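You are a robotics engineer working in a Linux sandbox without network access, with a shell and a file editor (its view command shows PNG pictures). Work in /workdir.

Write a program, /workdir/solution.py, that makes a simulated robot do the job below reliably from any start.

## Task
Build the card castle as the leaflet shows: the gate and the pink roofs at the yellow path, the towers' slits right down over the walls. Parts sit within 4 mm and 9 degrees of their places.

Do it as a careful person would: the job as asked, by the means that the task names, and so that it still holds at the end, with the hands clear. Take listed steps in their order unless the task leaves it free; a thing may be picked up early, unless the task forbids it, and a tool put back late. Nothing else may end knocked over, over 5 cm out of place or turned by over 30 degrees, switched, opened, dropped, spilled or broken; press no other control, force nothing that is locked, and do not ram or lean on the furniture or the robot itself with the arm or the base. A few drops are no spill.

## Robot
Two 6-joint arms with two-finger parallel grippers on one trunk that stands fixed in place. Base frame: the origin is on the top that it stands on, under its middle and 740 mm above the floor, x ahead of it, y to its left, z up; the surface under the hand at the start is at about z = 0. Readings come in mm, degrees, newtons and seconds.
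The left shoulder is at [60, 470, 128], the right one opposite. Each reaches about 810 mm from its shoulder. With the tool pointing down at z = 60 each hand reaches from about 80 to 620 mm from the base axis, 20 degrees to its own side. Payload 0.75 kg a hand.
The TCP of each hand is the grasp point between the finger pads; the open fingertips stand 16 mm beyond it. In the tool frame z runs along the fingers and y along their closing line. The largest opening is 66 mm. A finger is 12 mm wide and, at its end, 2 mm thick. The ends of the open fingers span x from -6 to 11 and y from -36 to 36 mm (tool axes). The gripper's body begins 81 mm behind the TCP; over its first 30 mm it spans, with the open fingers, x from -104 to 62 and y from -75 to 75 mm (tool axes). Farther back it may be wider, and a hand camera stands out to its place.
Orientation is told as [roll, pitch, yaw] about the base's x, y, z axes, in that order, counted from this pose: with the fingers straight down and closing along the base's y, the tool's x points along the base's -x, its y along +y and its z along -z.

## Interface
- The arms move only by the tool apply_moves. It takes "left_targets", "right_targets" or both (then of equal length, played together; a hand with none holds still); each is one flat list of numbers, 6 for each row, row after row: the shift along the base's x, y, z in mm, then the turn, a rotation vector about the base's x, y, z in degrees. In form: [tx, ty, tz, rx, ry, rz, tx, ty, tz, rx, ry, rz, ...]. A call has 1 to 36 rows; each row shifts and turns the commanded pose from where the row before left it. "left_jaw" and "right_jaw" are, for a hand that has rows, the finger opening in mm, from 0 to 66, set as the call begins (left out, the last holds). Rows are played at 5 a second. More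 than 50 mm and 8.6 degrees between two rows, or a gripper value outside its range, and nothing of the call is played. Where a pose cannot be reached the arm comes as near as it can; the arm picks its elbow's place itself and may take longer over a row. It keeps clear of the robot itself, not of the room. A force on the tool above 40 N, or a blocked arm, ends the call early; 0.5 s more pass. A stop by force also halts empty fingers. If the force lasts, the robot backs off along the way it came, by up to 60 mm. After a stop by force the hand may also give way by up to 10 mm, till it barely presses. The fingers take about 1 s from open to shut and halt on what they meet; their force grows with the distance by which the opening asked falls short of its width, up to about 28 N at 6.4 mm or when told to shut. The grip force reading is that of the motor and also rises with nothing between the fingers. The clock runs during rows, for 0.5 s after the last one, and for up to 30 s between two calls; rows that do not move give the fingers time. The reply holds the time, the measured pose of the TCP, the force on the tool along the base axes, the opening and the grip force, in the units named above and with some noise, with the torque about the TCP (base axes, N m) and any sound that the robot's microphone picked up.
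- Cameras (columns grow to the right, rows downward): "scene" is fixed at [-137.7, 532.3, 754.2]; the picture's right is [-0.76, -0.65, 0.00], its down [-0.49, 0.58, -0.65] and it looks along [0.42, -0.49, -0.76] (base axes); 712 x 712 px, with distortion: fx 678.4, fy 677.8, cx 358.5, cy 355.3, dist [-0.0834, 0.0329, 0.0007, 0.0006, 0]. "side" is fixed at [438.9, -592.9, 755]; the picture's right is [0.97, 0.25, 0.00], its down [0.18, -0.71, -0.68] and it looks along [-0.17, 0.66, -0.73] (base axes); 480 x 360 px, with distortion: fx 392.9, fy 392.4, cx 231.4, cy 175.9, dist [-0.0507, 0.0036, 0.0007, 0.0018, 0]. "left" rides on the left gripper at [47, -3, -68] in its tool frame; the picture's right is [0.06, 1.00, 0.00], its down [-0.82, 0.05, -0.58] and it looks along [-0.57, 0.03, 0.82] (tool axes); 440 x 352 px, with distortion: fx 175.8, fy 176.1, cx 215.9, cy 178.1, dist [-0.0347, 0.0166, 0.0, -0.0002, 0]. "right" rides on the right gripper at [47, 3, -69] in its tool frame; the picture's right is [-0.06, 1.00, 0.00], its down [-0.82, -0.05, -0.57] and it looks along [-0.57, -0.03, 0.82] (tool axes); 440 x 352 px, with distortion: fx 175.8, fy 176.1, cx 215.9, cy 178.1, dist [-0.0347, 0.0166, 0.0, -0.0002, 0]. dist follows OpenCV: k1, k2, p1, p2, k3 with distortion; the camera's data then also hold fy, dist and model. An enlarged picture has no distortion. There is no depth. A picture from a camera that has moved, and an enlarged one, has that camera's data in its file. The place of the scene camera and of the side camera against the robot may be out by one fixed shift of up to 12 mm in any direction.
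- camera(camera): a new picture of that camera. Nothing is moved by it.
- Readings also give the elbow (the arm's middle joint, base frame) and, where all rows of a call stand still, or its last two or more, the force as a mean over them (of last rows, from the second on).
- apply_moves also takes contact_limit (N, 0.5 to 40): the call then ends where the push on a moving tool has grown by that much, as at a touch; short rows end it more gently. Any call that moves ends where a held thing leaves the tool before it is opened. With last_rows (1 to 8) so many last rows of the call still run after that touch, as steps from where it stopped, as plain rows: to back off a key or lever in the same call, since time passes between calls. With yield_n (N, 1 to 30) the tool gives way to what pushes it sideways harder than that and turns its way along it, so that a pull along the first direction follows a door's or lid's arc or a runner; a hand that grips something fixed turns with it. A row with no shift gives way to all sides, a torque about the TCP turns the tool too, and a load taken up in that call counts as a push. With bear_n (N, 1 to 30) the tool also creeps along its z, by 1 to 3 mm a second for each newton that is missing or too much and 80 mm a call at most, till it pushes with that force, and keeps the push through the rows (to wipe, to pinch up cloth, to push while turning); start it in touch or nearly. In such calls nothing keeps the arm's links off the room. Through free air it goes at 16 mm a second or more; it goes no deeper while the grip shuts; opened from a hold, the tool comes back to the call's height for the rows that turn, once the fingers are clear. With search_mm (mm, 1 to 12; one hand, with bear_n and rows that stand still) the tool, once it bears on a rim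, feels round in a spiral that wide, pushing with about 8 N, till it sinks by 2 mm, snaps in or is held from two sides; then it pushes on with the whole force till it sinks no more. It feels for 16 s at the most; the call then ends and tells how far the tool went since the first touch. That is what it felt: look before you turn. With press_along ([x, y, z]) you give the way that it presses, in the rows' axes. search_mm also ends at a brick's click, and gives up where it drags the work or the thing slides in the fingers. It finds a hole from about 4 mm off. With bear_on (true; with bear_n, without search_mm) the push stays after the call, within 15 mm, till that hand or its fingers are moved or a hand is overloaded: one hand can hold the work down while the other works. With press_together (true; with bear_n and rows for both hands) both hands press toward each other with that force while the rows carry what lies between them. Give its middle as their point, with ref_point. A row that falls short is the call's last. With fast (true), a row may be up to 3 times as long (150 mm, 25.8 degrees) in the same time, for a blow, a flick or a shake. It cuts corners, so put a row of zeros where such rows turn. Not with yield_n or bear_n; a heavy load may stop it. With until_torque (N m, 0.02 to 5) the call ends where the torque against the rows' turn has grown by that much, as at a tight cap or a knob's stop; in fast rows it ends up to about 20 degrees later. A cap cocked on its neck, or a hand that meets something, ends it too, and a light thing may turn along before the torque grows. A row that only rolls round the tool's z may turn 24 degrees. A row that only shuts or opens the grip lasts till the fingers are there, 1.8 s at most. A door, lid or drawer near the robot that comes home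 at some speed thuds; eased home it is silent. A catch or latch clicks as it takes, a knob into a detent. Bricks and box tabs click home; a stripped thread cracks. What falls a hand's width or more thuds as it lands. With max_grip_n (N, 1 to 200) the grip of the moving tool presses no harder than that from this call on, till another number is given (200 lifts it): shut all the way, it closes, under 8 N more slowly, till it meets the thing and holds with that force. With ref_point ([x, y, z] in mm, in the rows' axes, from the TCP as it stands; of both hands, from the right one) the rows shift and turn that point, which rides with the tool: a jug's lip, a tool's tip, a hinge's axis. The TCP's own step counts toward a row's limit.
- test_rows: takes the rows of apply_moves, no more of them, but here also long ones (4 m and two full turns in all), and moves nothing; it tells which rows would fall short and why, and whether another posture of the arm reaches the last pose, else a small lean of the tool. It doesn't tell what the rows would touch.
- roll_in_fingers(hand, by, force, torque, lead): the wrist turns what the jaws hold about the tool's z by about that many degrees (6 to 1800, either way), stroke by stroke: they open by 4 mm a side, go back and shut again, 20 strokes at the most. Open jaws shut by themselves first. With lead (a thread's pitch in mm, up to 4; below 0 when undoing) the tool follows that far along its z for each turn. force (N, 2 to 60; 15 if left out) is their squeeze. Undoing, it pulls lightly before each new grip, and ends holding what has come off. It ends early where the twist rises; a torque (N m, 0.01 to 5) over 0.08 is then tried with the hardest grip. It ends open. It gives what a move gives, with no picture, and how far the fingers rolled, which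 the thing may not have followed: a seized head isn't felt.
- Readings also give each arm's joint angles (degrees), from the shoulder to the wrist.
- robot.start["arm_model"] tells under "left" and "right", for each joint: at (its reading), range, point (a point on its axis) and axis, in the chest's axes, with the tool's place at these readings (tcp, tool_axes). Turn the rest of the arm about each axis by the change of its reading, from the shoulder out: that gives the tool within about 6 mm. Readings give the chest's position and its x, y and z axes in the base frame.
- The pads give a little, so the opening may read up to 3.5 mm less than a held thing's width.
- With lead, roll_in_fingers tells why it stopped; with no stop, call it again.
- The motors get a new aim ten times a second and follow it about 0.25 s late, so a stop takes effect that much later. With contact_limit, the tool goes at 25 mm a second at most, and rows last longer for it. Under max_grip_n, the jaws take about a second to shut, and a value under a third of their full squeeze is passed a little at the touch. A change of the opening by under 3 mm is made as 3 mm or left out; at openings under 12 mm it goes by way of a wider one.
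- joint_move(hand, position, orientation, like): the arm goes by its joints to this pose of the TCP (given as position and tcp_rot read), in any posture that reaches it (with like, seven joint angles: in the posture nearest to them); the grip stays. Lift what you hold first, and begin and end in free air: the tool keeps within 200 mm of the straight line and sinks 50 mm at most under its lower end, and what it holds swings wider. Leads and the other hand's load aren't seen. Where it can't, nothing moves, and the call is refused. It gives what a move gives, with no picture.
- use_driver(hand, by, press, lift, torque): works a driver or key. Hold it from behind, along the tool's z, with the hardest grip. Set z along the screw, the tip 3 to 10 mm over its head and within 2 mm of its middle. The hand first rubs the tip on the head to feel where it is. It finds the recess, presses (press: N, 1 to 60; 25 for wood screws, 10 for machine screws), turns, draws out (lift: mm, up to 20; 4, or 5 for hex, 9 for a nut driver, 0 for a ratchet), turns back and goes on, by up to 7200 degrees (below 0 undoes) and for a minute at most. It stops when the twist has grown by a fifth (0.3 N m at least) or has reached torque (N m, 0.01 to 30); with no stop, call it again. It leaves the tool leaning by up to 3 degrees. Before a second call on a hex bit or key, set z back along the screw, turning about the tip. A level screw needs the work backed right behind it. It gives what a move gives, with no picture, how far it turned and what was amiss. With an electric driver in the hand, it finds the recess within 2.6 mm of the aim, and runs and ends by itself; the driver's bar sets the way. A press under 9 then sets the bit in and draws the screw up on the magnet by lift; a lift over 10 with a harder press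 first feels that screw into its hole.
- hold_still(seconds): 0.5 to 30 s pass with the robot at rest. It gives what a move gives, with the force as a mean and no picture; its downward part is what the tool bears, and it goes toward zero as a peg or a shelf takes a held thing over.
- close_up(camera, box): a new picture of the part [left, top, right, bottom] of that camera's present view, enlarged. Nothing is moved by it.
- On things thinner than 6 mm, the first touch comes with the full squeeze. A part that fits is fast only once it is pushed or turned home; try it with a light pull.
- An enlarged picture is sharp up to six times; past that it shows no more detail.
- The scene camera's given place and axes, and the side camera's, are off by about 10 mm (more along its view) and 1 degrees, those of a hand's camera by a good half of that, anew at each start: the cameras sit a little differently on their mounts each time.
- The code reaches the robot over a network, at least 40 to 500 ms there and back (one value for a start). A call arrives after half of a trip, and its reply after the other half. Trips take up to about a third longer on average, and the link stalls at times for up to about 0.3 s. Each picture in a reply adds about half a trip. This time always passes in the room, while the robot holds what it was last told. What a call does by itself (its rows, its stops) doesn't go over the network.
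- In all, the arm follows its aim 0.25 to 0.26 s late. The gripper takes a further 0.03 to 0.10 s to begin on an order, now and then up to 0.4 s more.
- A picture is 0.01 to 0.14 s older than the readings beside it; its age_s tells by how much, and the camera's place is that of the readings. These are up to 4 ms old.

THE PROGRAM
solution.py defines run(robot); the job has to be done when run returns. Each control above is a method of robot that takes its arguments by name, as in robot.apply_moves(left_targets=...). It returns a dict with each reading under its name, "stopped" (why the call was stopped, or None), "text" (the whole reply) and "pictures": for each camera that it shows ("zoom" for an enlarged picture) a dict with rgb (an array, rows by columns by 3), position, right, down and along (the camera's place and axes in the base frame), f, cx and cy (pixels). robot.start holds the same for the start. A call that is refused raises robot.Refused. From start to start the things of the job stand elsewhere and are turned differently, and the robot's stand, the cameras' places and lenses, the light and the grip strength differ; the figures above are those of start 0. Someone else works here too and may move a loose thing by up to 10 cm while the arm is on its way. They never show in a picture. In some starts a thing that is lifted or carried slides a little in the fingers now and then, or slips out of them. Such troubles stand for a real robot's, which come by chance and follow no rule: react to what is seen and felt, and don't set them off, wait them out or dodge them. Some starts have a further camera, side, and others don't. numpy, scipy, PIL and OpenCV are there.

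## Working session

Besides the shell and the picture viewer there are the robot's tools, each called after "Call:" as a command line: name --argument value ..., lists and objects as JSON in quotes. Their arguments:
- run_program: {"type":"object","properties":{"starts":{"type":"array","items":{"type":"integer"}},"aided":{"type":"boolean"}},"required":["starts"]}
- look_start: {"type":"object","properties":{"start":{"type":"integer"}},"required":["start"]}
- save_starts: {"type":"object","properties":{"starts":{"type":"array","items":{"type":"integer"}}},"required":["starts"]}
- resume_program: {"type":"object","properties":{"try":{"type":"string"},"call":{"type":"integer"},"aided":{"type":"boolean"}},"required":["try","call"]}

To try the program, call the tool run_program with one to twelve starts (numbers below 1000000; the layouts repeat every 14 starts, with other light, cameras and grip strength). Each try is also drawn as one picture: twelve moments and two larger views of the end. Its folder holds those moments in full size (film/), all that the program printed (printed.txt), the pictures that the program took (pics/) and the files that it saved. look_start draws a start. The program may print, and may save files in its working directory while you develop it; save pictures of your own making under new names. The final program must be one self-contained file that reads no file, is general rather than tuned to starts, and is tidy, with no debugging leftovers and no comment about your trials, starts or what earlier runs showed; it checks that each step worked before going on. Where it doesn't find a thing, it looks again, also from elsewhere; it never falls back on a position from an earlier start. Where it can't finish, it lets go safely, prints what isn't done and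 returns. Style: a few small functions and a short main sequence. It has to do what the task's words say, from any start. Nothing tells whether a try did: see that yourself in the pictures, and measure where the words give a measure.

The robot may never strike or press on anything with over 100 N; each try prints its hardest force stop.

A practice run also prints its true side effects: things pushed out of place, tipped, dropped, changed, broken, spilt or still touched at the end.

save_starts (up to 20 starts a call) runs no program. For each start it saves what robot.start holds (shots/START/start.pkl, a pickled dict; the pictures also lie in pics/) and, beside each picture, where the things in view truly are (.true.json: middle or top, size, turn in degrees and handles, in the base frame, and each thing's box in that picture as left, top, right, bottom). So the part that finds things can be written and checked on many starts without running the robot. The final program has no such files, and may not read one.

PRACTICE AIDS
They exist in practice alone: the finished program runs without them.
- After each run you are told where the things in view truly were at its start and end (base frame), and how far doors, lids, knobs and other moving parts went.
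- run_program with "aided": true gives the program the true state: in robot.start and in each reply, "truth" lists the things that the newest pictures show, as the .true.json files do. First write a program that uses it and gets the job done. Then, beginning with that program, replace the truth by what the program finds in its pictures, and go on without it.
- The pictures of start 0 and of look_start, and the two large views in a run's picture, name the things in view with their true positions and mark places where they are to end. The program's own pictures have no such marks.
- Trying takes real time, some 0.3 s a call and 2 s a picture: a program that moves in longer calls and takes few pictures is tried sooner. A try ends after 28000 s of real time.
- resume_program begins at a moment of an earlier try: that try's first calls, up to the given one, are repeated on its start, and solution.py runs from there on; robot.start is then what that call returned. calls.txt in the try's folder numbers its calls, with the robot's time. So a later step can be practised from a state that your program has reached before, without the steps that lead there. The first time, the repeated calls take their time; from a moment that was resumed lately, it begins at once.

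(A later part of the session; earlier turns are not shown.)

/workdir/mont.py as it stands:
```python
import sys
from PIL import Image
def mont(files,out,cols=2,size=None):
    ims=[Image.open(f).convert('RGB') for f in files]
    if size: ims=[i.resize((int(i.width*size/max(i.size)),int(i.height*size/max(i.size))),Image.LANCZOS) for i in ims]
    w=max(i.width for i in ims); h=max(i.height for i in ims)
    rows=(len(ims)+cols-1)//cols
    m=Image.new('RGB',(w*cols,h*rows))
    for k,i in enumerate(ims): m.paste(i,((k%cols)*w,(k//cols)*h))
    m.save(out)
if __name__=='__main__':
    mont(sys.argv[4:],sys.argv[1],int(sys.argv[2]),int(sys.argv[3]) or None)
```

View /tmp/a.png

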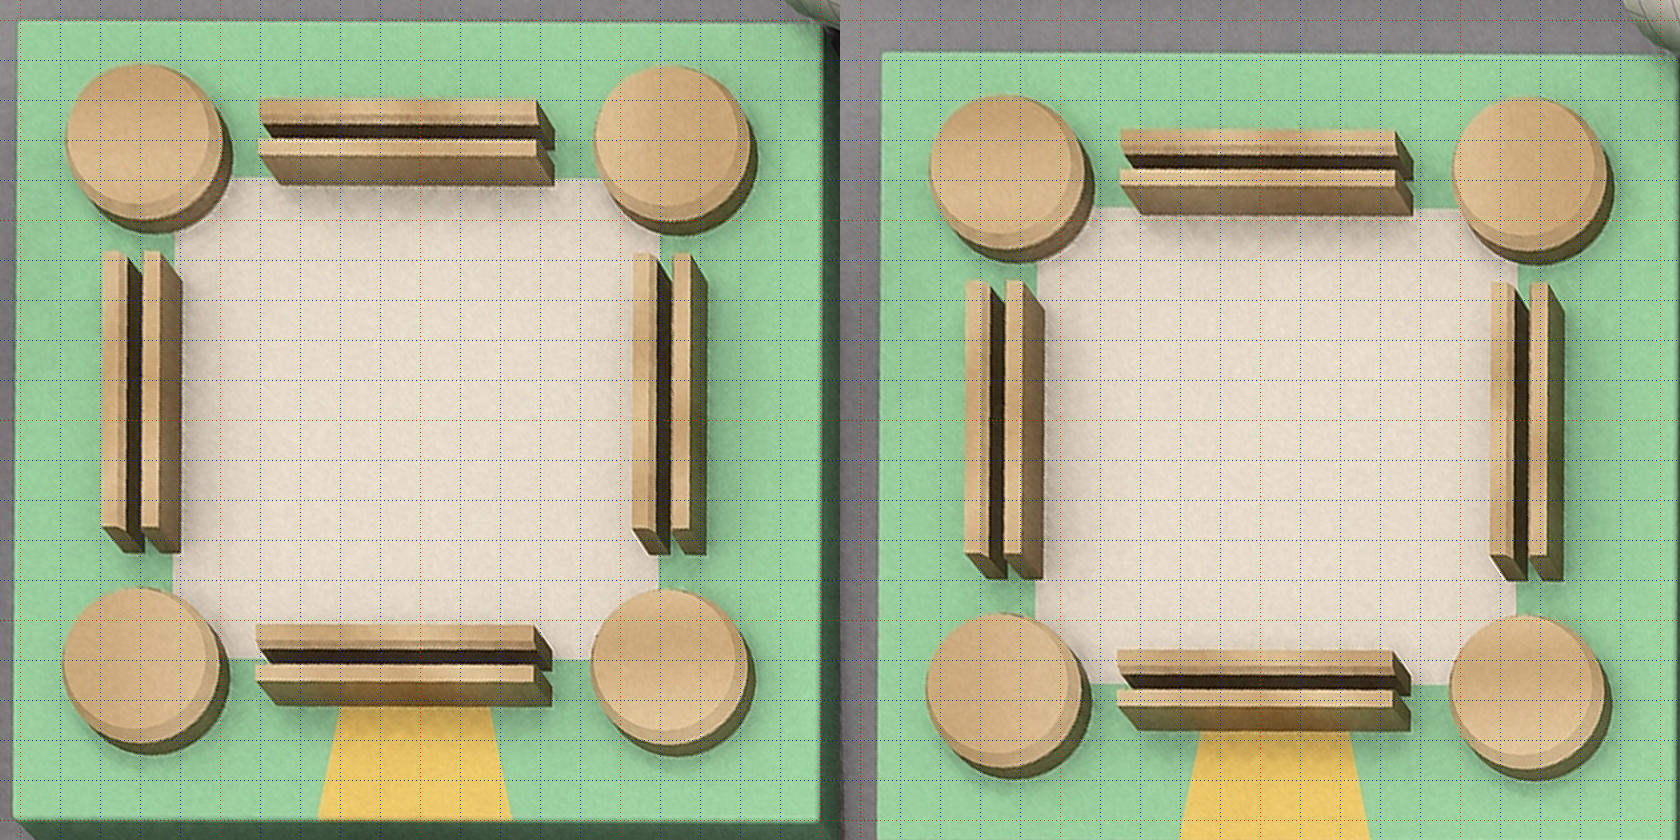

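```bash
cd /workdir; cat > dev/k.py <<'E'
import numpy as np, pickle
from scipy.spatial.transform import Rotation as Ro
SIDE={'left':1,'right':-1}
UPPER,BEND,FORE,HAND=305.9,11.24,300.0,199.8
def rot(v): 
    return Ro.from_rotvec(v,degrees=True).as_matrix()
def rx(a): return rot([a,0,0])
def ry(a): return rot([0,a,0])
def rz(a): return rot([0,0,a])
def frame(R=np.eye(3),p=(0,0,0)):
    T=np.eye(4); T[:3,:3]=R; T[:3,3]=p; return T
def inv(T): return frame(T[:3,:3].T,-T[:3,:3].T@T[:3,3])
def rv(R): return Ro.from_matrix(R[:3,:3]).as_rotvec(degrees=True)
DOWN=np.diag([-1.,1,-1])
def shoulder(h): return np.array([60.,470*SIDE[h],128])
def fk(h,q):
    A=rz(q[0]); F=A@ry(q[1]+q[2]); R=F@rz(q[3])@ry(q[4])@rz(q[5])
    return frame(R,shoulder(h)+UPPER*(A@ry(q[1]+BEND))[:,2]+FORE*F[:,2]+HAND*R[:,2])
def ik(h,T):
    w=T[:3,3]-HAND*T[:3,2]-shoulder(h); d=np.linalg.norm(w)
    if d>UPPER+FORE-0.01: return None
    a=np.degrees(np.arctan2(w[1],w[0])); el=np.degrees(np.arctan2(np.hypot(w[0],w[1]),w[2]))
    b=el-np.degrees(np.arccos((UPPER**2+d*d-FORE**2)/(2*UPPER*d)))-BEND
    f=el+np.degrees(np.arccos((FORE**2+d*d-UPPER**2)/(2*FORE*d)))
    r,p,s=Ro.from_matrix((rz(a)@ry(f)).T@T[:3,:3]).as_euler('ZYZ',degrees=True)
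    return np.array([a,b,f-b,r,p,s])
def read_pose(r,h): return frame(Ro.from_euler('xyz',r[h+'_tcp_rot'],degrees=True).as_matrix()@DOWN,r[h+'_position'])
def read_q(r,h):
    q=np.delete(r[h+'_joint angles'],2); s=-SIDE[h]
    return q*[s,1,1,s,1,s]
def down(p,yaw=0,tilt=(0,0,0)): return frame(rot(tilt)@rz(yaw)@DOWN,p)
class Arm:
    def __init__(s,robot,h,log):
        s.robot,s.h,s.r,s.log=robot,h,robot.start,log; s.cmd=read_pose(s.r,h)
    def play(s,poses,jaw=None,**kw):
        while poses:
            rows=[]
            for T in poses[:36]:
                rows+=list(T[:3,3]-s.cmd[:3,3])+list(rv(T[:3,:3]@s.cmd[:3,:3].T)); s.cmd=T
            poses=poses[36:]
            if jaw is not None: kw[s.h+'_jaw']=jaw
            s.r=s.robot.apply_moves(**{s.h+'_targets':rows},**kw)
            s.log.append(dict(kind='move',hand=s.h,cmd=s.cmd,read={k:v for k,v in s.r.items() if k not in('pictures',)}))
            if s.r['stopped'] or 'out of reach' in s.r['text']:
                print('STOP',s.r['stopped'],[l for l in s.r['text'].split('\n') if 'out of reach' in l]); s.cmd=read_pose(s.r,s.h); return False
        return True
    def go(s,T,step=40,rest=1,**kw):
        q0,q1=ik(s.h,s.cmd),ik(s.h,T)
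        if q1 is None: print('unreachable',T[:3,3]); return False
        ts=np.linspace(0,1,21); Rs=[fk(s.h,q0+(q1-q0)*t)[:3,:3] for t in ts]
        turn=max(np.linalg.norm(rv(a@b.T)) for a,b in zip(Rs,Rs[1:]))*20
        n=int(max(1,np.ceil(turn/8),np.ceil(np.linalg.norm(T[:3,3]-s.cmd[:3,3])/step)))
        return s.play([frame(fk(s.h,q0+(q1-q0)*t)[:3,:3],s.cmd[:3,3]*(1-t)+T[:3,3]*t) for t in np.arange(1,n+1)/n]+[T]*rest,**kw)
    def snap(s,tag,box=None,cam=None):
        cam=cam or s.h
        q=s.robot.camera(camera=cam) if box is None else s.robot.close_up(camera=cam,box=box)
        pic=dict(list(q['pictures'].values())[0])
        s.log.append(dict(kind='pic',hand=s.h,cam=cam,tag=tag,read={k:v for k,v in s.r.items() if k not in('pictures',)},cmd=s.cmd,pic=pic,truth=q.get('truth')))
        return pic
def project(pic,P):
    c=(np.array(P,float)-pic['position'])@np.array([pic['right'],pic['down'],pic['along']]).T
    return c[...,:2]/c[...,2:]*pic['f']+[pic['cx'],pic['cy']]
E
cat > dev/e1.py <<'E'
def run(robot):
    log=[]; L,R=Arm(robot,'left',log),Arm(robot,'right',log)
    R.go(down([280,-470,300]))
    L.go(down([250,300,300]))
    for pos in ([200,20,130],[150,230,160]):
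        L.go(down([200,100,220],-90))
        L.go(down(pos,-90))
        q0=ik('left',L.cmd)
        for j,st,n in((0,.06,10),(1,.12,14),(2,.1,12),(3,.15,10),(4,.15,10),(5,.2,8)):
            for k in list(range(1,n+1))+list(range(n-1,-n-1,-1))+list(range(-n+1,1)):
                q=q0.copy(); q[j]+=k*st
                L.play([fk('left',q)]); log[-1]['joint']=j
    pickle.dump(log,open('log.pkl','wb'))
E
cat dev/k.py dev/e1.py > solution.py
```

```text
(no output)
```

Call:
run_program --starts '[3]'

```text
start 3: the program ran to its end; ended at 461 s after 518 calls; force stops 0; side effects: none; picture: runs/005_start3/film.png
truly, at the start (base frame, mm): castle base middle [201.0, -26.0, 10.0], turned -92.0 degrees; gate wall middle [44.0, 218.0, 38.0], turned -93.0 degrees; slit tower middle [201.0, 281.0, 54.0], turned -106.0 degrees; pink tower roof middle [36.0, -179.0, 39.0], turned -73.0 degrees; castle wall middle [89.0, 216.0, 38.0], turned -93.0 degrees; slit tower middle [209.0, 144.0, 54.0], turned 170.0 degrees; pink tower roof middle [142.0, -301.0, 39.0], turned 83.0 degrees; castle wall middle [134.0, 214.0, 38.0], turned -93.0 degrees; slit tower middle [248.0, -195.0, 54.0], turned 52.0 degrees; blue tower roof middle [26.0, -288.0, 39.0], turned -60.0 degrees; castle wall middle [-1.0, 220.0, 38.0], turned -93.0 degrees; slit tower middle [273.0, -325.0, 54.0], turned 22.0 degrees; blue tower roof middle [152.0, -215.0, 39.0], turned 83.0 degrees; tower board middle [147.0, -258.0, 3.0], turned -97.0 degrees; coin chute middle [330.0, -695.0, 46.0], turned -180.0 degrees; castle leaflet middle [443.0, -65.0, 133.0], turned -90.0 degrees
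truly, at the end (base frame, mm): castle base middle [201.0, -26.0, 10.0], turned -92.0 degrees; gate wall middle [44.0, 218.0, 38.0], turned -93.0 degrees; slit tower middle [201.0, 281.0, 54.0], turned -106.0 degrees; pink tower roof middle [36.0, -179.0, 39.0], turned -73.0 degrees; castle wall middle [89.0, 216.0, 38.0], turned -93.0 degrees; slit tower middle [209.0, 144.0, 54.0], turned 170.0 degrees; pink tower roof middle [142.0, -301.0, 39.0], turned 83.0 degrees; castle wall middle [134.0, 214.0, 38.0], turned -93.0 degrees; slit tower middle [248.0, -195.0, 54.0], turned 52.0 degrees; blue tower roof middle [26.0, -288.0, 39.0], turned -60.0 degrees; castle wall middle [-1.0, 220.0, 38.0], turned -93.0 degrees; slit tower middle [273.0, -325.0, 54.0], turned 22.0 degrees; blue tower roof middle [152.0, -215.0, 39.0], turned 83.0 degrees; wall board middle [114.0, 215.0, 10.0], turned -93.0 degrees; coin chute middle [330.0, -695.0, 46.0], turned -180.0 degrees; tower board middle [147.0, -258.0, 3.0], turned -97.0 degrees
```

```bash
cd /workdir; python3 -c "import matplotlib; print(matplotlib.__version__)"; cat > dev/plot.py <<'E'
import numpy as np, cv2
def plot(series,size=(420,300),title='',lines=True):
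    im=np.full((size[1],size[0],3),255,np.uint8)
    xs=np.concatenate([np.array(s[0],float) for s in series]); ys=np.concatenate([np.array(s[1],float) for s in series])
    x0,x1,y0,y1=xs.min(),xs.max()+1e-9,ys.min(),ys.max()+1e-9
    f=lambda x,y:(int(45+(x-x0)/(x1-x0)*(size[0]-55)),int(size[1]-25-(y-y0)/(y1-y0)*(size[1]-45)))
    for t in np.linspace(0,1,5):
        cv2.line(im,f(x0,y0+t*(y1-y0)),f(x1,y0+t*(y1-y0)),(225,225,225)); cv2.line(im,f(x0+t*(x1-x0),y0),f(x0+t*(x1-x0),y1),(225,225,225))
        cv2.putText(im,'%.2f'%(y0+t*(y1-y0)),(0,f(x0,y0+t*(y1-y0))[1]+4),0,.36,(0,0,0)); cv2.putText(im,'%.2f'%(x0+t*(x1-x0)),(f(x0+t*(x1-x0),y0)[0]-22,size[1]-8),0,.36,(0,0,0))
    cols=[(200,0,0),(0,0,220),(0,150,0),(200,0,200),(0,150,200),(0,0,0)]
    for k,s in enumerate(series):
        pts=[f(x,y) for x,y in zip(s[0],s[1])]
        for a in pts: cv2.circle(im,a,2,cols[k%6],-1)
        if lines:
            for a,b in zip(pts,pts[1:]): cv2.line(im,a,b,cols[k%6],1,cv2.LINE_AA)
    cv2.putText(im,title,(50,13),0,.45,(0,0,0))
    return im
def grid(ims,cols,out):
    h=max(i.shape[0] for i in ims); w=max(i.shape[1] for i in ims)
    m=np.zeros((h*((len(ims)+cols-1)//cols),w*cols,3),np.uint8)
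    for k,i in enumerate(ims): m[k//cols*h:k//cols*h+i.shape[0],k%cols*w:k%cols*w+i.shape[1]]=i
    cv2.imwrite(out,m[...,::-1])
E
cat > dev/a1.py <<'E'
import sys; sys.path.insert(0,'dev')
from k import *; from plot import *; import glob
log=pickle.load(open(sorted(glob.glob('runs/005*/log.pkl'))[0],'rb'))
ims=[]; groups=[]
for l in log:
    if 'joint' in l:
        if not groups or groups[-1][0]['joint']!=l['joint']: groups.append([])
        groups[-1].append(l)
for g in groups:
    j=g[0]['joint']
    c=np.array([ik('left',l['cmd']) for l in g]); m=np.array([ik('left',read_pose(l['read'],'left')) for l in g]); r=np.array([read_q(l['read'],'left') for l in g])
    c0=c[-1,j]
    ims.append(plot([(c[:,j]-c0,m[:,j]-c0),(c[:,j]-c0,r[:,j]-c0)],title=f'joint {j} at {c0:.1f}',size=(400,280)))
    print(j,np.round((m-r).mean(0),2),np.round((m-r).std(0),2))
grid(ims,4,'/tmp/a.png')
E
python3 dev/a1.py
```

```text
0 [-0.   -0.04  0.06 -0.01 -0.05 -0.03] [0.03 0.04 0.06 0.05 0.04 0.06]
1 [ 0.04 -0.05  0.04 -0.   -0.05 -0.04] [0.02 0.04 0.07 0.04 0.07 0.04]
2 [-0.02 -0.02  0.04 -0.01 -0.06 -0.06] [0.03 0.04 0.05 0.04 0.06 0.03]
3 [ 0.   -0.02  0.05 -0.02 -0.06 -0.04] [0.04 0.05 0.06 0.03 0.05 0.03]
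4 [-0.   -0.06  0.07 -0.03 -0.06 -0.01] [0.03 0.03 0.05 0.04 0.05 0.04]
5 [ 0.03 -0.07  0.09 -0.   -0.07 -0.04] [0.03 0.03 0.06 0.03 0.03 0.04]
0 [-0.01 -0.03  0.05  0.01 -0.04 -0.03] [0.02 0.03 0.04 0.02 0.05 0.03]
1 [ 0.02 -0.03  0.01 -0.03 -0.02 -0.05] [0.04 0.04 0.04 0.04 0.04 0.04]
2 [ 0.   -0.03  0.02 -0.02 -0.02 -0.01] [0.04 0.05 0.05 0.04 0.04 0.06]
3 [ 0.01 -0.02  0.01 -0.02 -0.03 -0.02] [0.05 0.04 0.03 0.04 0.05 0.06]
4 [ 0.01 -0.05  0.02 -0.02 -0.03 -0.03] [0.05 0.04 0.04 0.04 0.05 0.04]
5 [-0.03 -0.04  0.01 -0.01 -0.02 -0.06] [0.04 0.04 0.02 0.03 0.04 0.03]Traceback (most recent call last):
  File "<string>", line 1, in <module>
    import matplotlib; print(matplotlib.__version__)
    ^^^^^^^^^^^^^^^^^
ModuleNotFoundError: No module named 'matplotlib'
```

View /tmp/a.png

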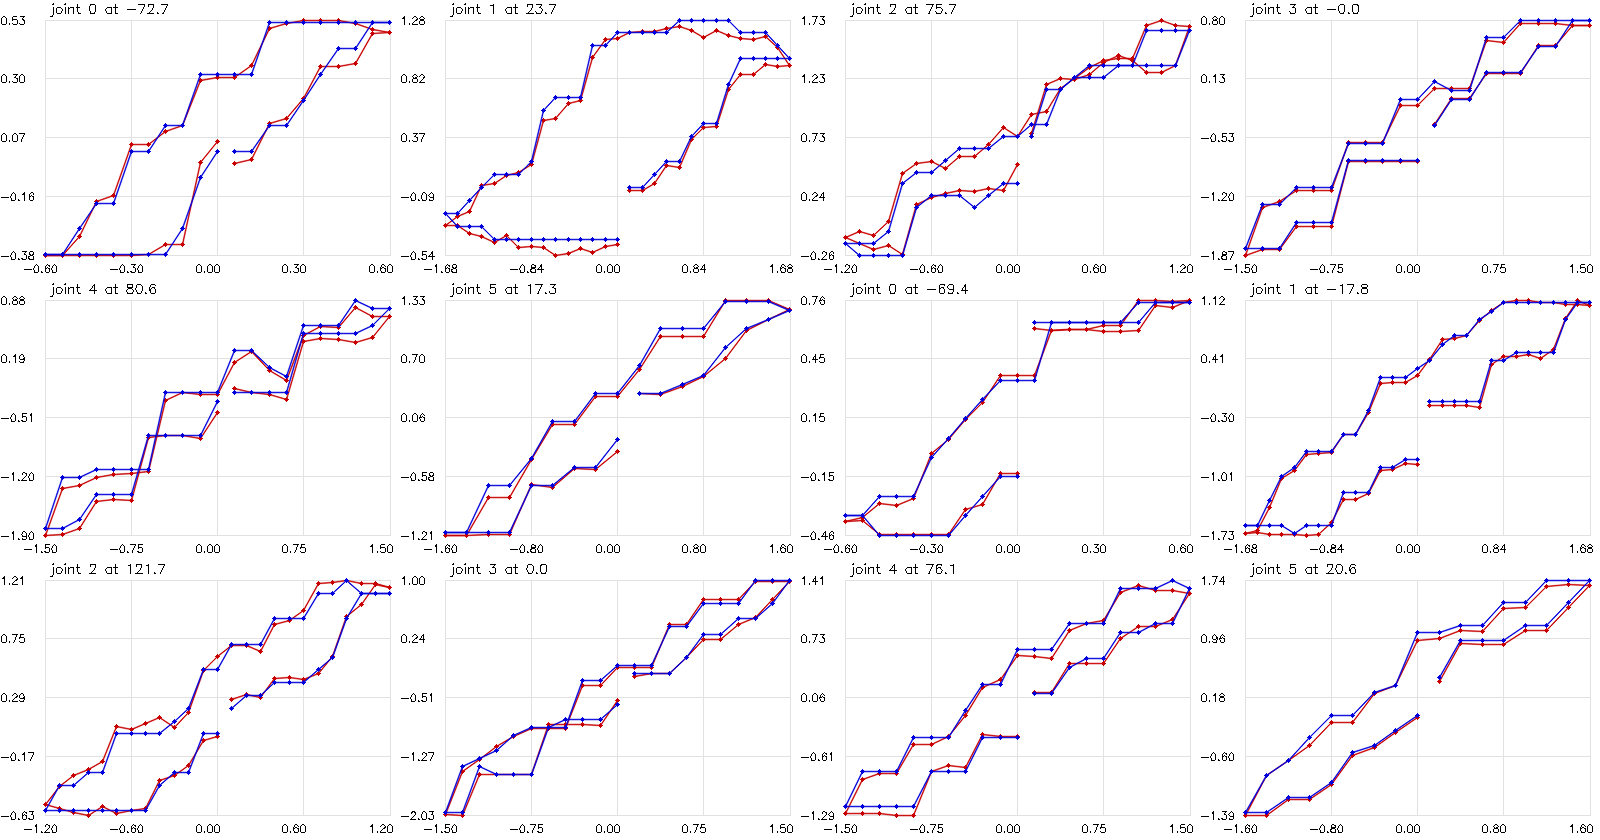

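```bash
cd /workdir; cat > dev/e2.py <<'E'
def run(robot):
    log=[]; L,R=Arm(robot,'left',log),Arm(robot,'right',log)
    def zoom(A,tag,P,mm):
        pic=A.snap(tag+'_full'); uv=project(pic,P); d=np.linalg.norm(np.array(P)-pic['position']); w=mm/d*176/2*1.15
        A.snap(tag,[max(0,uv[0]-w*1.25),max(0,uv[1]-w),min(439,uv[0]+w*1.25),min(351,uv[1]+w)])
    R.go(down([280,-470,300]))
    L.go(down([250,300,300]))
    L.go(down([140,40,200],-92))
    L.go(down([136,20,60],-92)); zoom(L,'rail',[136,5,18],60)
    L.go(down([136,45,55],-92,(-25,0,0))); zoom(L,'rail',[136,5,18],70)
    L.go(down([200,0,160],-90))
    L.go(down([160,-40,60],-90,(-15,0,0))); zoom(L,'roof',[152,-215,35],110)
    zoom(L,'tower',[248,-195,50],150)
    L.go(down([200,0,160],-90))
    L.go(down([200,100,220],-90))
    L.go(down([200,210,200],-183))
    L.go(down([190,212,110],-183,(0,25,0))); zoom(L,'wall',[134,214,38],130)
    L.go(down([190,210,200],-183))
    L.go(down([134,214,150],-93)); 
    L.go(down([134,250,100],-93,(-20,0,0))); zoom(L,'wall_end',[134,255,38],80)
    L.go(down([134,214,200],-93)); 
    L.go(down([100,214,170],-183)); zoom(L,'gate',[44,218,38],130)
    L.go(down([70,214,170],-93));
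    L.go(down([10,214,170],-3)); zoom(L,'gate',[44,218,38],130)
    L.go(down([250,300,300]))
    R.go(down([200,-300,200],90))
    R.go(down([150,-100,200],90))
    R.go(down([180,-60,200],-80))
    R.go(down([170,-90,50],-80,(-25,0,0))); zoom(R,'roof',[152,-215,35],110)
    pickle.dump(log,open('log.pkl','wb'))
E
cat dev/k.py dev/e2.py > solution.py
```

```text
(no output)
```

Call:
run_program --starts '[3]'

```text
start 3: the program ran to its end; ended at 52 s after 41 calls; force stops 0; side effects: none; picture: runs/006_start3/film.png
truly, at the start (base frame, mm): castle base middle [201.0, -26.0, 10.0], turned -92.0 degrees; gate wall middle [44.0, 218.0, 38.0], turned -93.0 degrees; slit tower middle [201.0, 281.0, 54.0], turned -106.0 degrees; pink tower roof middle [36.0, -179.0, 39.0], turned -73.0 degrees; castle wall middle [89.0, 216.0, 38.0], turned -93.0 degrees; slit tower middle [209.0, 144.0, 54.0], turned 170.0 degrees; pink tower roof middle [142.0, -301.0, 39.0], turned 83.0 degrees; castle wall middle [134.0, 214.0, 38.0], turned -93.0 degrees; slit tower middle [248.0, -195.0, 54.0], turned 52.0 degrees; blue tower roof middle [26.0, -288.0, 39.0], turned -60.0 degrees; castle wall middle [-1.0, 220.0, 38.0], turned -93.0 degrees; slit tower middle [273.0, -325.0, 54.0], turned 22.0 degrees; blue tower roof middle [152.0, -215.0, 39.0], turned 83.0 degrees; tower board middle [147.0, -258.0, 3.0], turned -97.0 degrees; coin chute middle [330.0, -695.0, 46.0], turned -180.0 degrees; castle leaflet middle [443.0, -65.0, 133.0], turned -90.0 degrees
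truly, at the end (base frame, mm): castle base middle [201.0, -26.0, 10.0], turned -92.0 degrees; gate wall middle [44.0, 218.0, 38.0], turned -93.0 degrees; slit tower middle [201.0, 281.0, 54.0], turned -106.0 degrees; pink tower roof middle [36.0, -179.0, 39.0], turned -73.0 degrees; castle wall middle [89.0, 216.0, 38.0], turned -93.0 degrees; slit tower middle [209.0, 144.0, 54.0], turned 170.0 degrees; pink tower roof middle [142.0, -301.0, 39.0], turned 83.0 degrees; castle wall middle [134.0, 214.0, 38.0], turned -93.0 degrees; slit tower middle [248.0, -195.0, 54.0], turned 52.0 degrees; blue tower roof middle [26.0, -288.0, 39.0], turned -60.0 degrees; castle wall middle [-1.0, 220.0, 38.0], turned -93.0 degrees; slit tower middle [273.0, -325.0, 54.0], turned 22.0 degrees; blue tower roof middle [152.0, -215.0, 39.0], turned 83.0 degrees; tower board middle [147.0, -258.0, 3.0], turned -97.0 degrees; castle leaflet middle [443.0, -65.0, 133.0], turned -90.0 degrees; wall board middle [114.0, 215.0, 10.0], turned -93.0 degrees
STOP None ["left hand out of reach, approached as far as the arm can: row 11 (row 11: the arm would meet the robot's body; short by 14.0 mm and 4.0 degrees)"]
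STOP None ["left hand out of reach, approached as far as the arm can: row 1 (row 1: the arm would meet the robot's body; short by 31.0 mm and 2.0 degrees)"]
STOP None ["left hand out of reach, approached as far as the arm can: row 5 (row 5: the arm would meet the robot's body; short by 31.0 mm and 5.0 degrees)"]
STOP None ["left hand out of reach, approached as far as the arm can: row 3 (row 3: the arm would meet the robot's body; short by 16.0 mm and 2.0 degrees)"]
STOP None ["left hand out of reach, approached as far as the arm can: row 7 (row 7: the arm would meet the robot's body; short by 4.0 mm and 7.0 degrees)"]
STOP None ["left hand out of reach, approached as far as the arm can: row 1 (row 1: the arm would meet the robot's body; short by 8.0 mm and 8.0 degrees)"]
STOP None ["left hand out of reach, approached as far as the arm can: row 1 (row 1: the arm would meet the robot's body; short by 6.0 mm and 8.0 degrees)"]
STOP None ["right hand out of reach, approached as far as the arm can: row 4 (row 4: the arm would meet the robot's body; short by 7.0 mm and 1.0 degrees)"]
```

```bash
cd /workdir; python3 mont.py /tmp/a.png 3 660 runs/006*/pics/*zoom.png
```

```text
(no output)
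```

View /tmp/a.png

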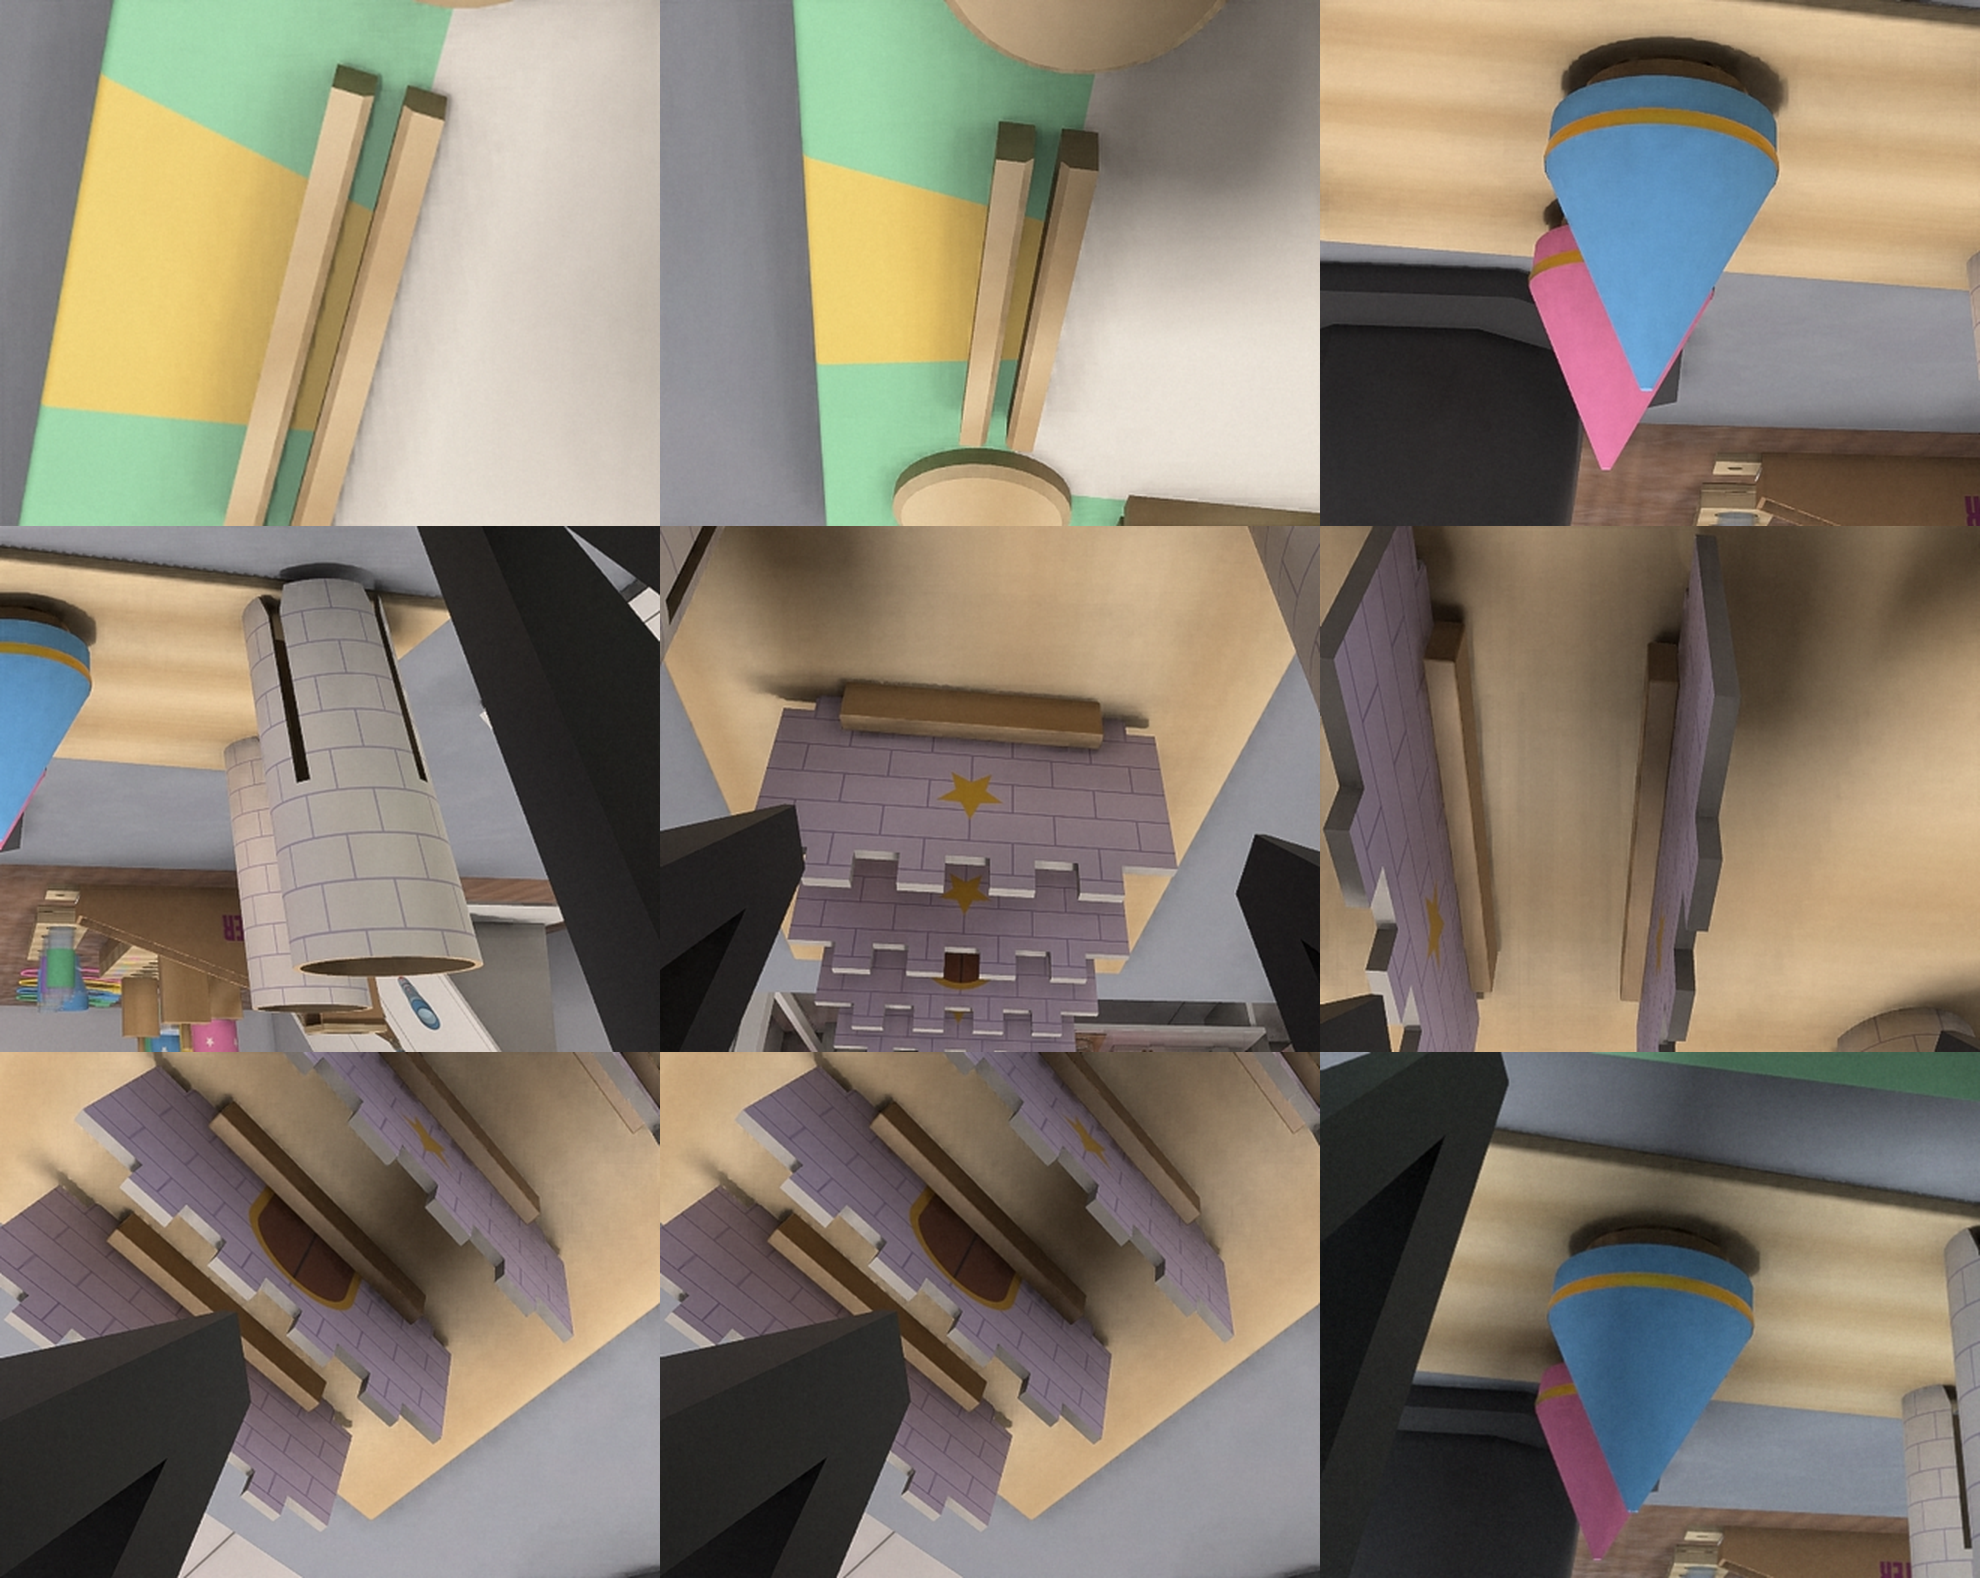

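```bash
cd /workdir; cat > dev/e3.py <<'E'
import time,re
def run(robot):
    log=[]; L,R=Arm(robot,'left',log),Arm(robot,'right',log)
    R.go(down([280,-470,300]))
    L.go(down([250,200,200],-90))
    def test(poses):
        rows=[]; c=L.cmd
        for T in poses:
            rows+=list(T[:3,3]-c[:3,3])+list(rv(T[:3,:3]@c[:3,:3].T)); c=T
        return robot.test_rows(left_targets=rows)['text']
    out=[]
    t=time.time()
    for jaw in (66,3):
      L.play([L.cmd]*5,jaw=jaw)
      for z in (60,105,160,240):
        for yaw in (0,-45,-90,-135,-180,-225):
            res=[]
            for az in (-25,0,30,60,90):
                u=rz(az)[:,0]
                ps=[down([250,200,z],(yaw-90)/2),down([250,200,z],yaw),down(u*(210 if az<60 else 230)+[0,0,z],yaw)]
                ps+= [down(u*r+[0,0,z],yaw) for r in range(200,39,-5)]
                tx=test(ps); m=re.search(r'row (\d+)',tx)
                k=int(m.group(1)) if m else 0
                res.append((200-5*(k-4)+5) if k>3 else -k)
                out.append((jaw,z,yaw,az,tx))
            print(jaw,z,yaw,res,file=open('map.txt','a'))
    print(time.time()-t, out[0])
    pickle.dump(out,open('log.pkl','wb'))
E
cat dev/k.py dev/e3.py > solution.py
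```

```text
(no output)
```

Call:
run_program --starts '[3]'

```text
start 3: the program ran to its end; ended at 49 s after 244 calls; force stops 0; side effects: none; picture: runs/007_start3/film.png
truly, at the start (base frame, mm): castle base middle [201.0, -26.0, 10.0], turned -92.0 degrees; gate wall middle [44.0, 218.0, 38.0], turned -93.0 degrees; slit tower middle [201.0, 281.0, 54.0], turned -106.0 degrees; pink tower roof middle [36.0, -179.0, 39.0], turned -73.0 degrees; castle wall middle [89.0, 216.0, 38.0], turned -93.0 degrees; slit tower middle [209.0, 144.0, 54.0], turned 170.0 degrees; pink tower roof middle [142.0, -301.0, 39.0], turned 83.0 degrees; castle wall middle [134.0, 214.0, 38.0], turned -93.0 degrees; slit tower middle [248.0, -195.0, 54.0], turned 52.0 degrees; blue tower roof middle [26.0, -288.0, 39.0], turned -60.0 degrees; castle wall middle [-1.0, 220.0, 38.0], turned -93.0 degrees; slit tower middle [273.0, -325.0, 54.0], turned 22.0 degrees; blue tower roof middle [152.0, -215.0, 39.0], turned 83.0 degrees; tower board middle [147.0, -258.0, 3.0], turned -97.0 degrees; coin chute middle [330.0, -695.0, 46.0], turned -180.0 degrees; castle leaflet middle [443.0, -65.0, 133.0], turned -90.0 degrees
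truly, at the end (base frame, mm): castle base middle [201.0, -26.0, 10.0], turned -92.0 degrees; gate wall middle [44.0, 218.0, 38.0], turned -93.0 degrees; slit tower middle [201.0, 281.0, 54.0], turned -106.0 degrees; pink tower roof middle [36.0, -179.0, 39.0], turned -73.0 degrees; castle wall middle [89.0, 216.0, 38.0], turned -93.0 degrees; slit tower middle [209.0, 144.0, 54.0], turned 170.0 degrees; pink tower roof middle [142.0, -301.0, 39.0], turned 83.0 degrees; castle wall middle [134.0, 214.0, 38.0], turned -93.0 degrees; slit tower middle [248.0, -195.0, 54.0], turned 52.0 degrees; blue tower roof middle [26.0, -288.0, 39.0], turned -60.0 degrees; castle wall middle [-1.0, 220.0, 38.0], turned -93.0 degrees; slit tower middle [273.0, -325.0, 54.0], turned 22.0 degrees; blue tower roof middle [152.0, -215.0, 39.0], turned 83.0 degrees; wall board middle [114.0, 215.0, 10.0], turned -93.0 degrees; castle leaflet middle [443.0, -65.0, 133.0], turned -90.0 degrees; coin chute middle [330.0, -695.0, 46.0], turned -180.0 degrees
99.19542026519775 (66, 60, 0, -25, "left hand would fall short: row 3, 4, 5, 6, 7, 8, 9, 10, 11, 12, 13, 14, 15, 16, 17, 18, 19, 20, 21, 22, 23, 24, 25, 26, 27, 28, 29, 30, 31, 32, 33, 34, 35, 36 (row 3: the arm would meet the robot's body; short by 15.0 mm and 0.0 degrees; no clear posture reaches the last pose from here)")
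```

```bash
cd /workdir; pr -2 -t -w 100 runs/007*/map.txt
```

```text
66 60 0 [-3, 175, 175, -3, -3]			  3 60 0 [-3, 175, 175, -3, -3]
66 60 -45 [-3, 170, 175, -3, -3]		  3 60 -45 [-3, 170, 175, -3, -3]
66 60 -90 [205, 170, 170, -3, -3]		  3 60 -90 [205, 170, 170, -3, -3]
66 60 -135 [205, 170, 170, -3, -3]		  3 60 -135 [205, 170, 170, -3, -3]
66 60 -180 [205, 165, 170, -3, -3]		  3 60 -180 [205, 165, 170, -3, -3]
66 60 -225 [205, 170, 170, -3, -3]		  3 60 -225 [205, 170, 170, -3, -3]
66 105 0 [-3, 175, 175, -3, -3]			  3 105 0 [-3, 175, 175, -3, -3]
66 105 -45 [-3, 170, 175, -3, -3]		  3 105 -45 [-3, 170, 175, -3, -3]
66 105 -90 [205, 170, 170, -3, -3]		  3 105 -90 [205, 170, 170, -3, -3]
66 105 -135 [205, 170, 170, -3, -3]		  3 105 -135 [205, 170, 170, -3, -3]
66 105 -180 [205, 165, 170, -3, -3]		  3 105 -180 [205, 165, 170, -3, -3]
66 105 -225 [205, 170, 170, -3, -3]		  3 105 -225 [205, 170, 170, -3, -3]
66 160 0 [-3, 175, 175, -3, -3]			  3 160 0 [-3, 175, 175, -3, -3]
66 160 -45 [-3, 170, 175, -3, -3]		  3 160 -45 [-3, 170, 175, -3, -3]
66 160 -90 [-3, 170, 170, -3, -3]		  3 160 -90 [-3, 170, 170, -3, -3]
66 160 -135 [-3, 170, 170, -3, -3]		  3 160 -135 [-3, 170, 170, -3, -3]
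66 160 -180 [-3, 165, 170, -3, -3]		  3 160 -180 [-3, 165, 170, -3, -3]
66 160 -225 [-3, 170, 170, -3, -3]		  3 160 -225 [-3, 170, 170, -3, -3]
66 240 0 [-3, 175, 175, -3, -3]			  3 240 0 [-3, 175, 175, -3, -3]
66 240 -45 [-3, 170, 175, -3, -3]		  3 240 -45 [-3, 170, 175, -3, -3]
66 240 -90 [-3, 170, 170, -3, -3]		  3 240 -90 [-3, 170, 170, -3, -3]
66 240 -135 [-3, 170, 170, -3, -3]		  3 240 -135 [-3, 170, 170, -3, -3]
66 240 -180 [-3, 165, 170, -3, -3]		  3 240 -180 [-3, 165, 170, -3, -3]
66 240 -225 [-3, 170, 170, -3, -3]		  3 240 -225 [-3, 170, 170, -3, -3]
```

```bash
cd /workdir; python3 - <<'E'
import pickle,re,sys,glob
sys.path.insert(0,'dev'); from k import *
out=pickle.load(open('runs/007_start3/log.pkl','rb'))
for o in out:
    if o[0]==66 and o[1] in(60,240) and o[2]==-90: print(o[:4],re.sub(r'row (\d+), [\d, ]*, (\d+) ',r'row \1..\2 ',o[4])[28:])
log=pickle.load(open('runs/006_start3/log.pkl','rb'))
for l in log:
    if l['kind']=='move':
        h=l['hand']; print(h,np.round(l['cmd'][:3,3]),l['read'][h+'_position'],l['read'][h+'_tcp_rot'],'OOR' if 'out of reach' in l['read']['text'] else '')
E
```

```text
(66, 60, -90, -25) row 4..36 (row 4: the arm would meet the robot's body; short by 10.0 mm and 0.0 degrees; no clear posture reaches the last pose from here)
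(66, 60, -90, 0) row 11..36 (row 11: the arm would meet the robot's body; short by 5.0 mm and 0.0 degrees; no clear posture reaches the last pose from here)
(66, 60, -90, 30) row 11..36 (row 11: the arm would meet the robot's body; short by 7.0 mm and 0.0 degrees; no clear posture reaches the last pose from here)
(66, 60, -90, 60) row 3..36 (row 3: the arm would meet the robot's body; short by 10.0 mm and 0.0 degrees; no clear posture reaches the last pose from here)
(66, 60, -90, 90) row 3..36 (row 3: the arm would meet the robot's body; short by 121.0 mm and 0.0 degrees; no clear posture reaches the last pose from here)
(66, 240, -90, -25) row 3..36 (row 3: the arm is stretched; short by 62.0 mm and 0.0 degrees; no clear posture reaches the last pose from here)
(66, 240, -90, 0) row 11..36 (row 11: the arm would meet the robot's body; short by 5.0 mm and 0.0 degrees; no clear posture reaches the last pose from here)
(66, 240, -90, 30) row 11..36 (row 11: the arm would meet the robot's body; short by 8.0 mm and 0.0 degrees; no clear posture reaches the last pose from here)
(66, 240, -90, 60) row 3..36 (row 3: the arm would meet the robot's body; short by 10.0 mm and 0.0 degrees; no clear posture reaches the last pose from here)
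(66, 240, -90, 90) row 3..36 (row 3: the arm would meet the robot's body; short by 120.0 mm and 0.0 degrees; no clear posture reaches the last pose from here)
right [ 280. -470.  300.] [278.7, -471.2, 298.2] [0.2, 0.3, -0.1] 
left [250. 300. 300.] [251.5, 296.2, 300.9] [0.6, -0.1, 0.0] 
left [140.  40. 200.] [153.7, 74.6, 212.4] [-0.1, 0.4, -79.7] OOR
left [136.  20.  60.] [152.9, 73.1, 212.0] [0.0, 0.1, -79.9] OOR
left [136.  45.  55.] [138.1, 48.9, 88.2] [-1.4, -20.5, -90.6] OOR
left [200.   0. 160.] [197.7, 1.7, 154.2] [-0.2, 0.2, -90.5] 
left [160. -40.  60.] [167.7, -30.6, 68.9] [0.2, -12.4, -90.4] OOR
left [200.   0. 160.] [201.7, -0.3, 160.6] [-0.3, -0.5, -89.8] 
left [200. 100. 220.] [200.7, 95.4, 217.0] [-0.4, -0.1, -89.7] 
left [200. 210. 200.] [199.8, 205.6, 202.6] [-0.8, -2.0, 177.4] 
left [190. 212. 110.] [188.4, 209.7, 115.8] [1.2, -26.2, 176.9] 
left [190. 210. 200.] [188.4, 208.0, 200.3] [-1.3, -2.3, 177.1] 
left [134. 214. 150.] [134.2, 212.5, 153.1] [-0.1, -0.2, -93.1] 
left [134. 250. 100.] [132.9, 250.2, 104.5] [1.1, -20.3, -93.2] 
left [134. 214. 200.] [133.2, 215.4, 203.6] [-0.3, -0.7, -93.0] 
left [100. 214. 170.] [117.4, 212.0, 190.1] [-0.2, -1.0, -138.1] OOR
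left [ 70. 214. 170.] [117.4, 212.1, 189.9] [-0.2, -1.0, -138.1] OOR
left [ 10. 214. 170.] [117.3, 212.1, 189.8] [-0.2, -1.0, -138.1] OOR
left [250. 300. 300.] [246.3, 301.0, 295.9] [0.8, 0.2, -0.9] 
right [ 200. -300.  200.] [201.5, -300.6, 203.1] [0.4, -0.4, 89.6] 
right [ 150. -100.  200.] [150.6, -102.6, 196.7] [0.6, 0.1, 89.8] 
right [180. -60. 200.] [178.4, -63.3, 197.6] [-0.3, -1.5, -79.7] 
right [170. -90.  50.] [169.0, -89.6, 58.9] [-4.7, -23.9, -78.9] OOR
```

```bash
cd /workdir; cat > dev/e4.py <<'E'
import time,re
def run(robot):
    log=[]; L,R=Arm(robot,'left',log),Arm(robot,'right',log)
    R.go(down([280,-470,300]))
    L.go(down([200,250,200],-90))
    f=open('map.txt','w')
    def test(A,poses):
        rows=[]; c=A.cmd
        for T in poses:
            rows+=list(T[:3,3]-c[:3,3])+list(rv(T[:3,:3]@c[:3,:3].T)); c=T
        return robot.test_rows(**{A.h+'_targets':rows})['text']
    for rad,z in ((250,150),(250,60),(150,150),(350,150),(250,330)):
        for a in (70,76,78,82,90,97,105,115,130,150):
            T=down(shoulder('left')*[1,1,0]+rz(-a)@[rad,0,z],-90)
            print(rad,z,a,np.round(T[:2,3]),test(L,[T])[28:],file=f)
    for a in(-60,-80,-100,-130):
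        ps=[down(shoulder('left')*[1,1,0]+rz(-b)@[250,0,200],-b) for b in np.linspace(50,a,10)]
        print('out',a,test(L,ps),file=f)
    for p in([44,218,170],[0,220,170],[95,20,100]):
        try:
            r=robot.joint_move(hand='left',position=p,orientation=[0,0,-90]); print(p,r['left_position'],r['left_joint angles'],file=f)
        except robot.Refused as e: print(p,'refused',e,file=f)
E
cat dev/k.py dev/e4.py > solution.py
```

```text
(no output)
```

Call:
run_program --starts '[3]'

```text
start 3: the program ran to its end; ended at 14 s after 59 calls; force stops 0; side effects: none; picture: runs/008_start3/film.png
truly, at the start (base frame, mm): castle base middle [201.0, -26.0, 10.0], turned -92.0 degrees; gate wall middle [44.0, 218.0, 38.0], turned -93.0 degrees; slit tower middle [201.0, 281.0, 54.0], turned -106.0 degrees; pink tower roof middle [36.0, -179.0, 39.0], turned -73.0 degrees; castle wall middle [89.0, 216.0, 38.0], turned -93.0 degrees; slit tower middle [209.0, 144.0, 54.0], turned 170.0 degrees; pink tower roof middle [142.0, -301.0, 39.0], turned 83.0 degrees; castle wall middle [134.0, 214.0, 38.0], turned -93.0 degrees; slit tower middle [248.0, -195.0, 54.0], turned 52.0 degrees; blue tower roof middle [26.0, -288.0, 39.0], turned -60.0 degrees; castle wall middle [-1.0, 220.0, 38.0], turned -93.0 degrees; slit tower middle [273.0, -325.0, 54.0], turned 22.0 degrees; blue tower roof middle [152.0, -215.0, 39.0], turned 83.0 degrees; tower board middle [147.0, -258.0, 3.0], turned -97.0 degrees; coin chute middle [330.0, -695.0, 46.0], turned -180.0 degrees; castle leaflet middle [443.0, -65.0, 133.0], turned -90.0 degrees
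truly, at the end (base frame, mm): castle base middle [201.0, -26.0, 10.0], turned -92.0 degrees; gate wall middle [44.0, 218.0, 38.0], turned -93.0 degrees; slit tower middle [201.0, 281.0, 54.0], turned -106.0 degrees; pink tower roof middle [36.0, -179.0, 39.0], turned -73.0 degrees; castle wall middle [89.0, 216.0, 38.0], turned -93.0 degrees; slit tower middle [209.0, 144.0, 54.0], turned 170.0 degrees; pink tower roof middle [142.0, -301.0, 39.0], turned 83.0 degrees; castle wall middle [134.0, 214.0, 38.0], turned -93.0 degrees; slit tower middle [248.0, -195.0, 54.0], turned 52.0 degrees; blue tower roof middle [26.0, -288.0, 39.0], turned -60.0 degrees; castle wall middle [-1.0, 220.0, 38.0], turned -93.0 degrees; slit tower middle [273.0, -325.0, 54.0], turned 22.0 degrees; blue tower roof middle [152.0, -215.0, 39.0], turned 83.0 degrees; wall board middle [114.0, 215.0, 10.0], turned -93.0 degrees; coin chute middle [330.0, -695.0, 46.0], turned -180.0 degrees; tower board middle [147.0, -258.0, 3.0], turned -97.0 degrees
```

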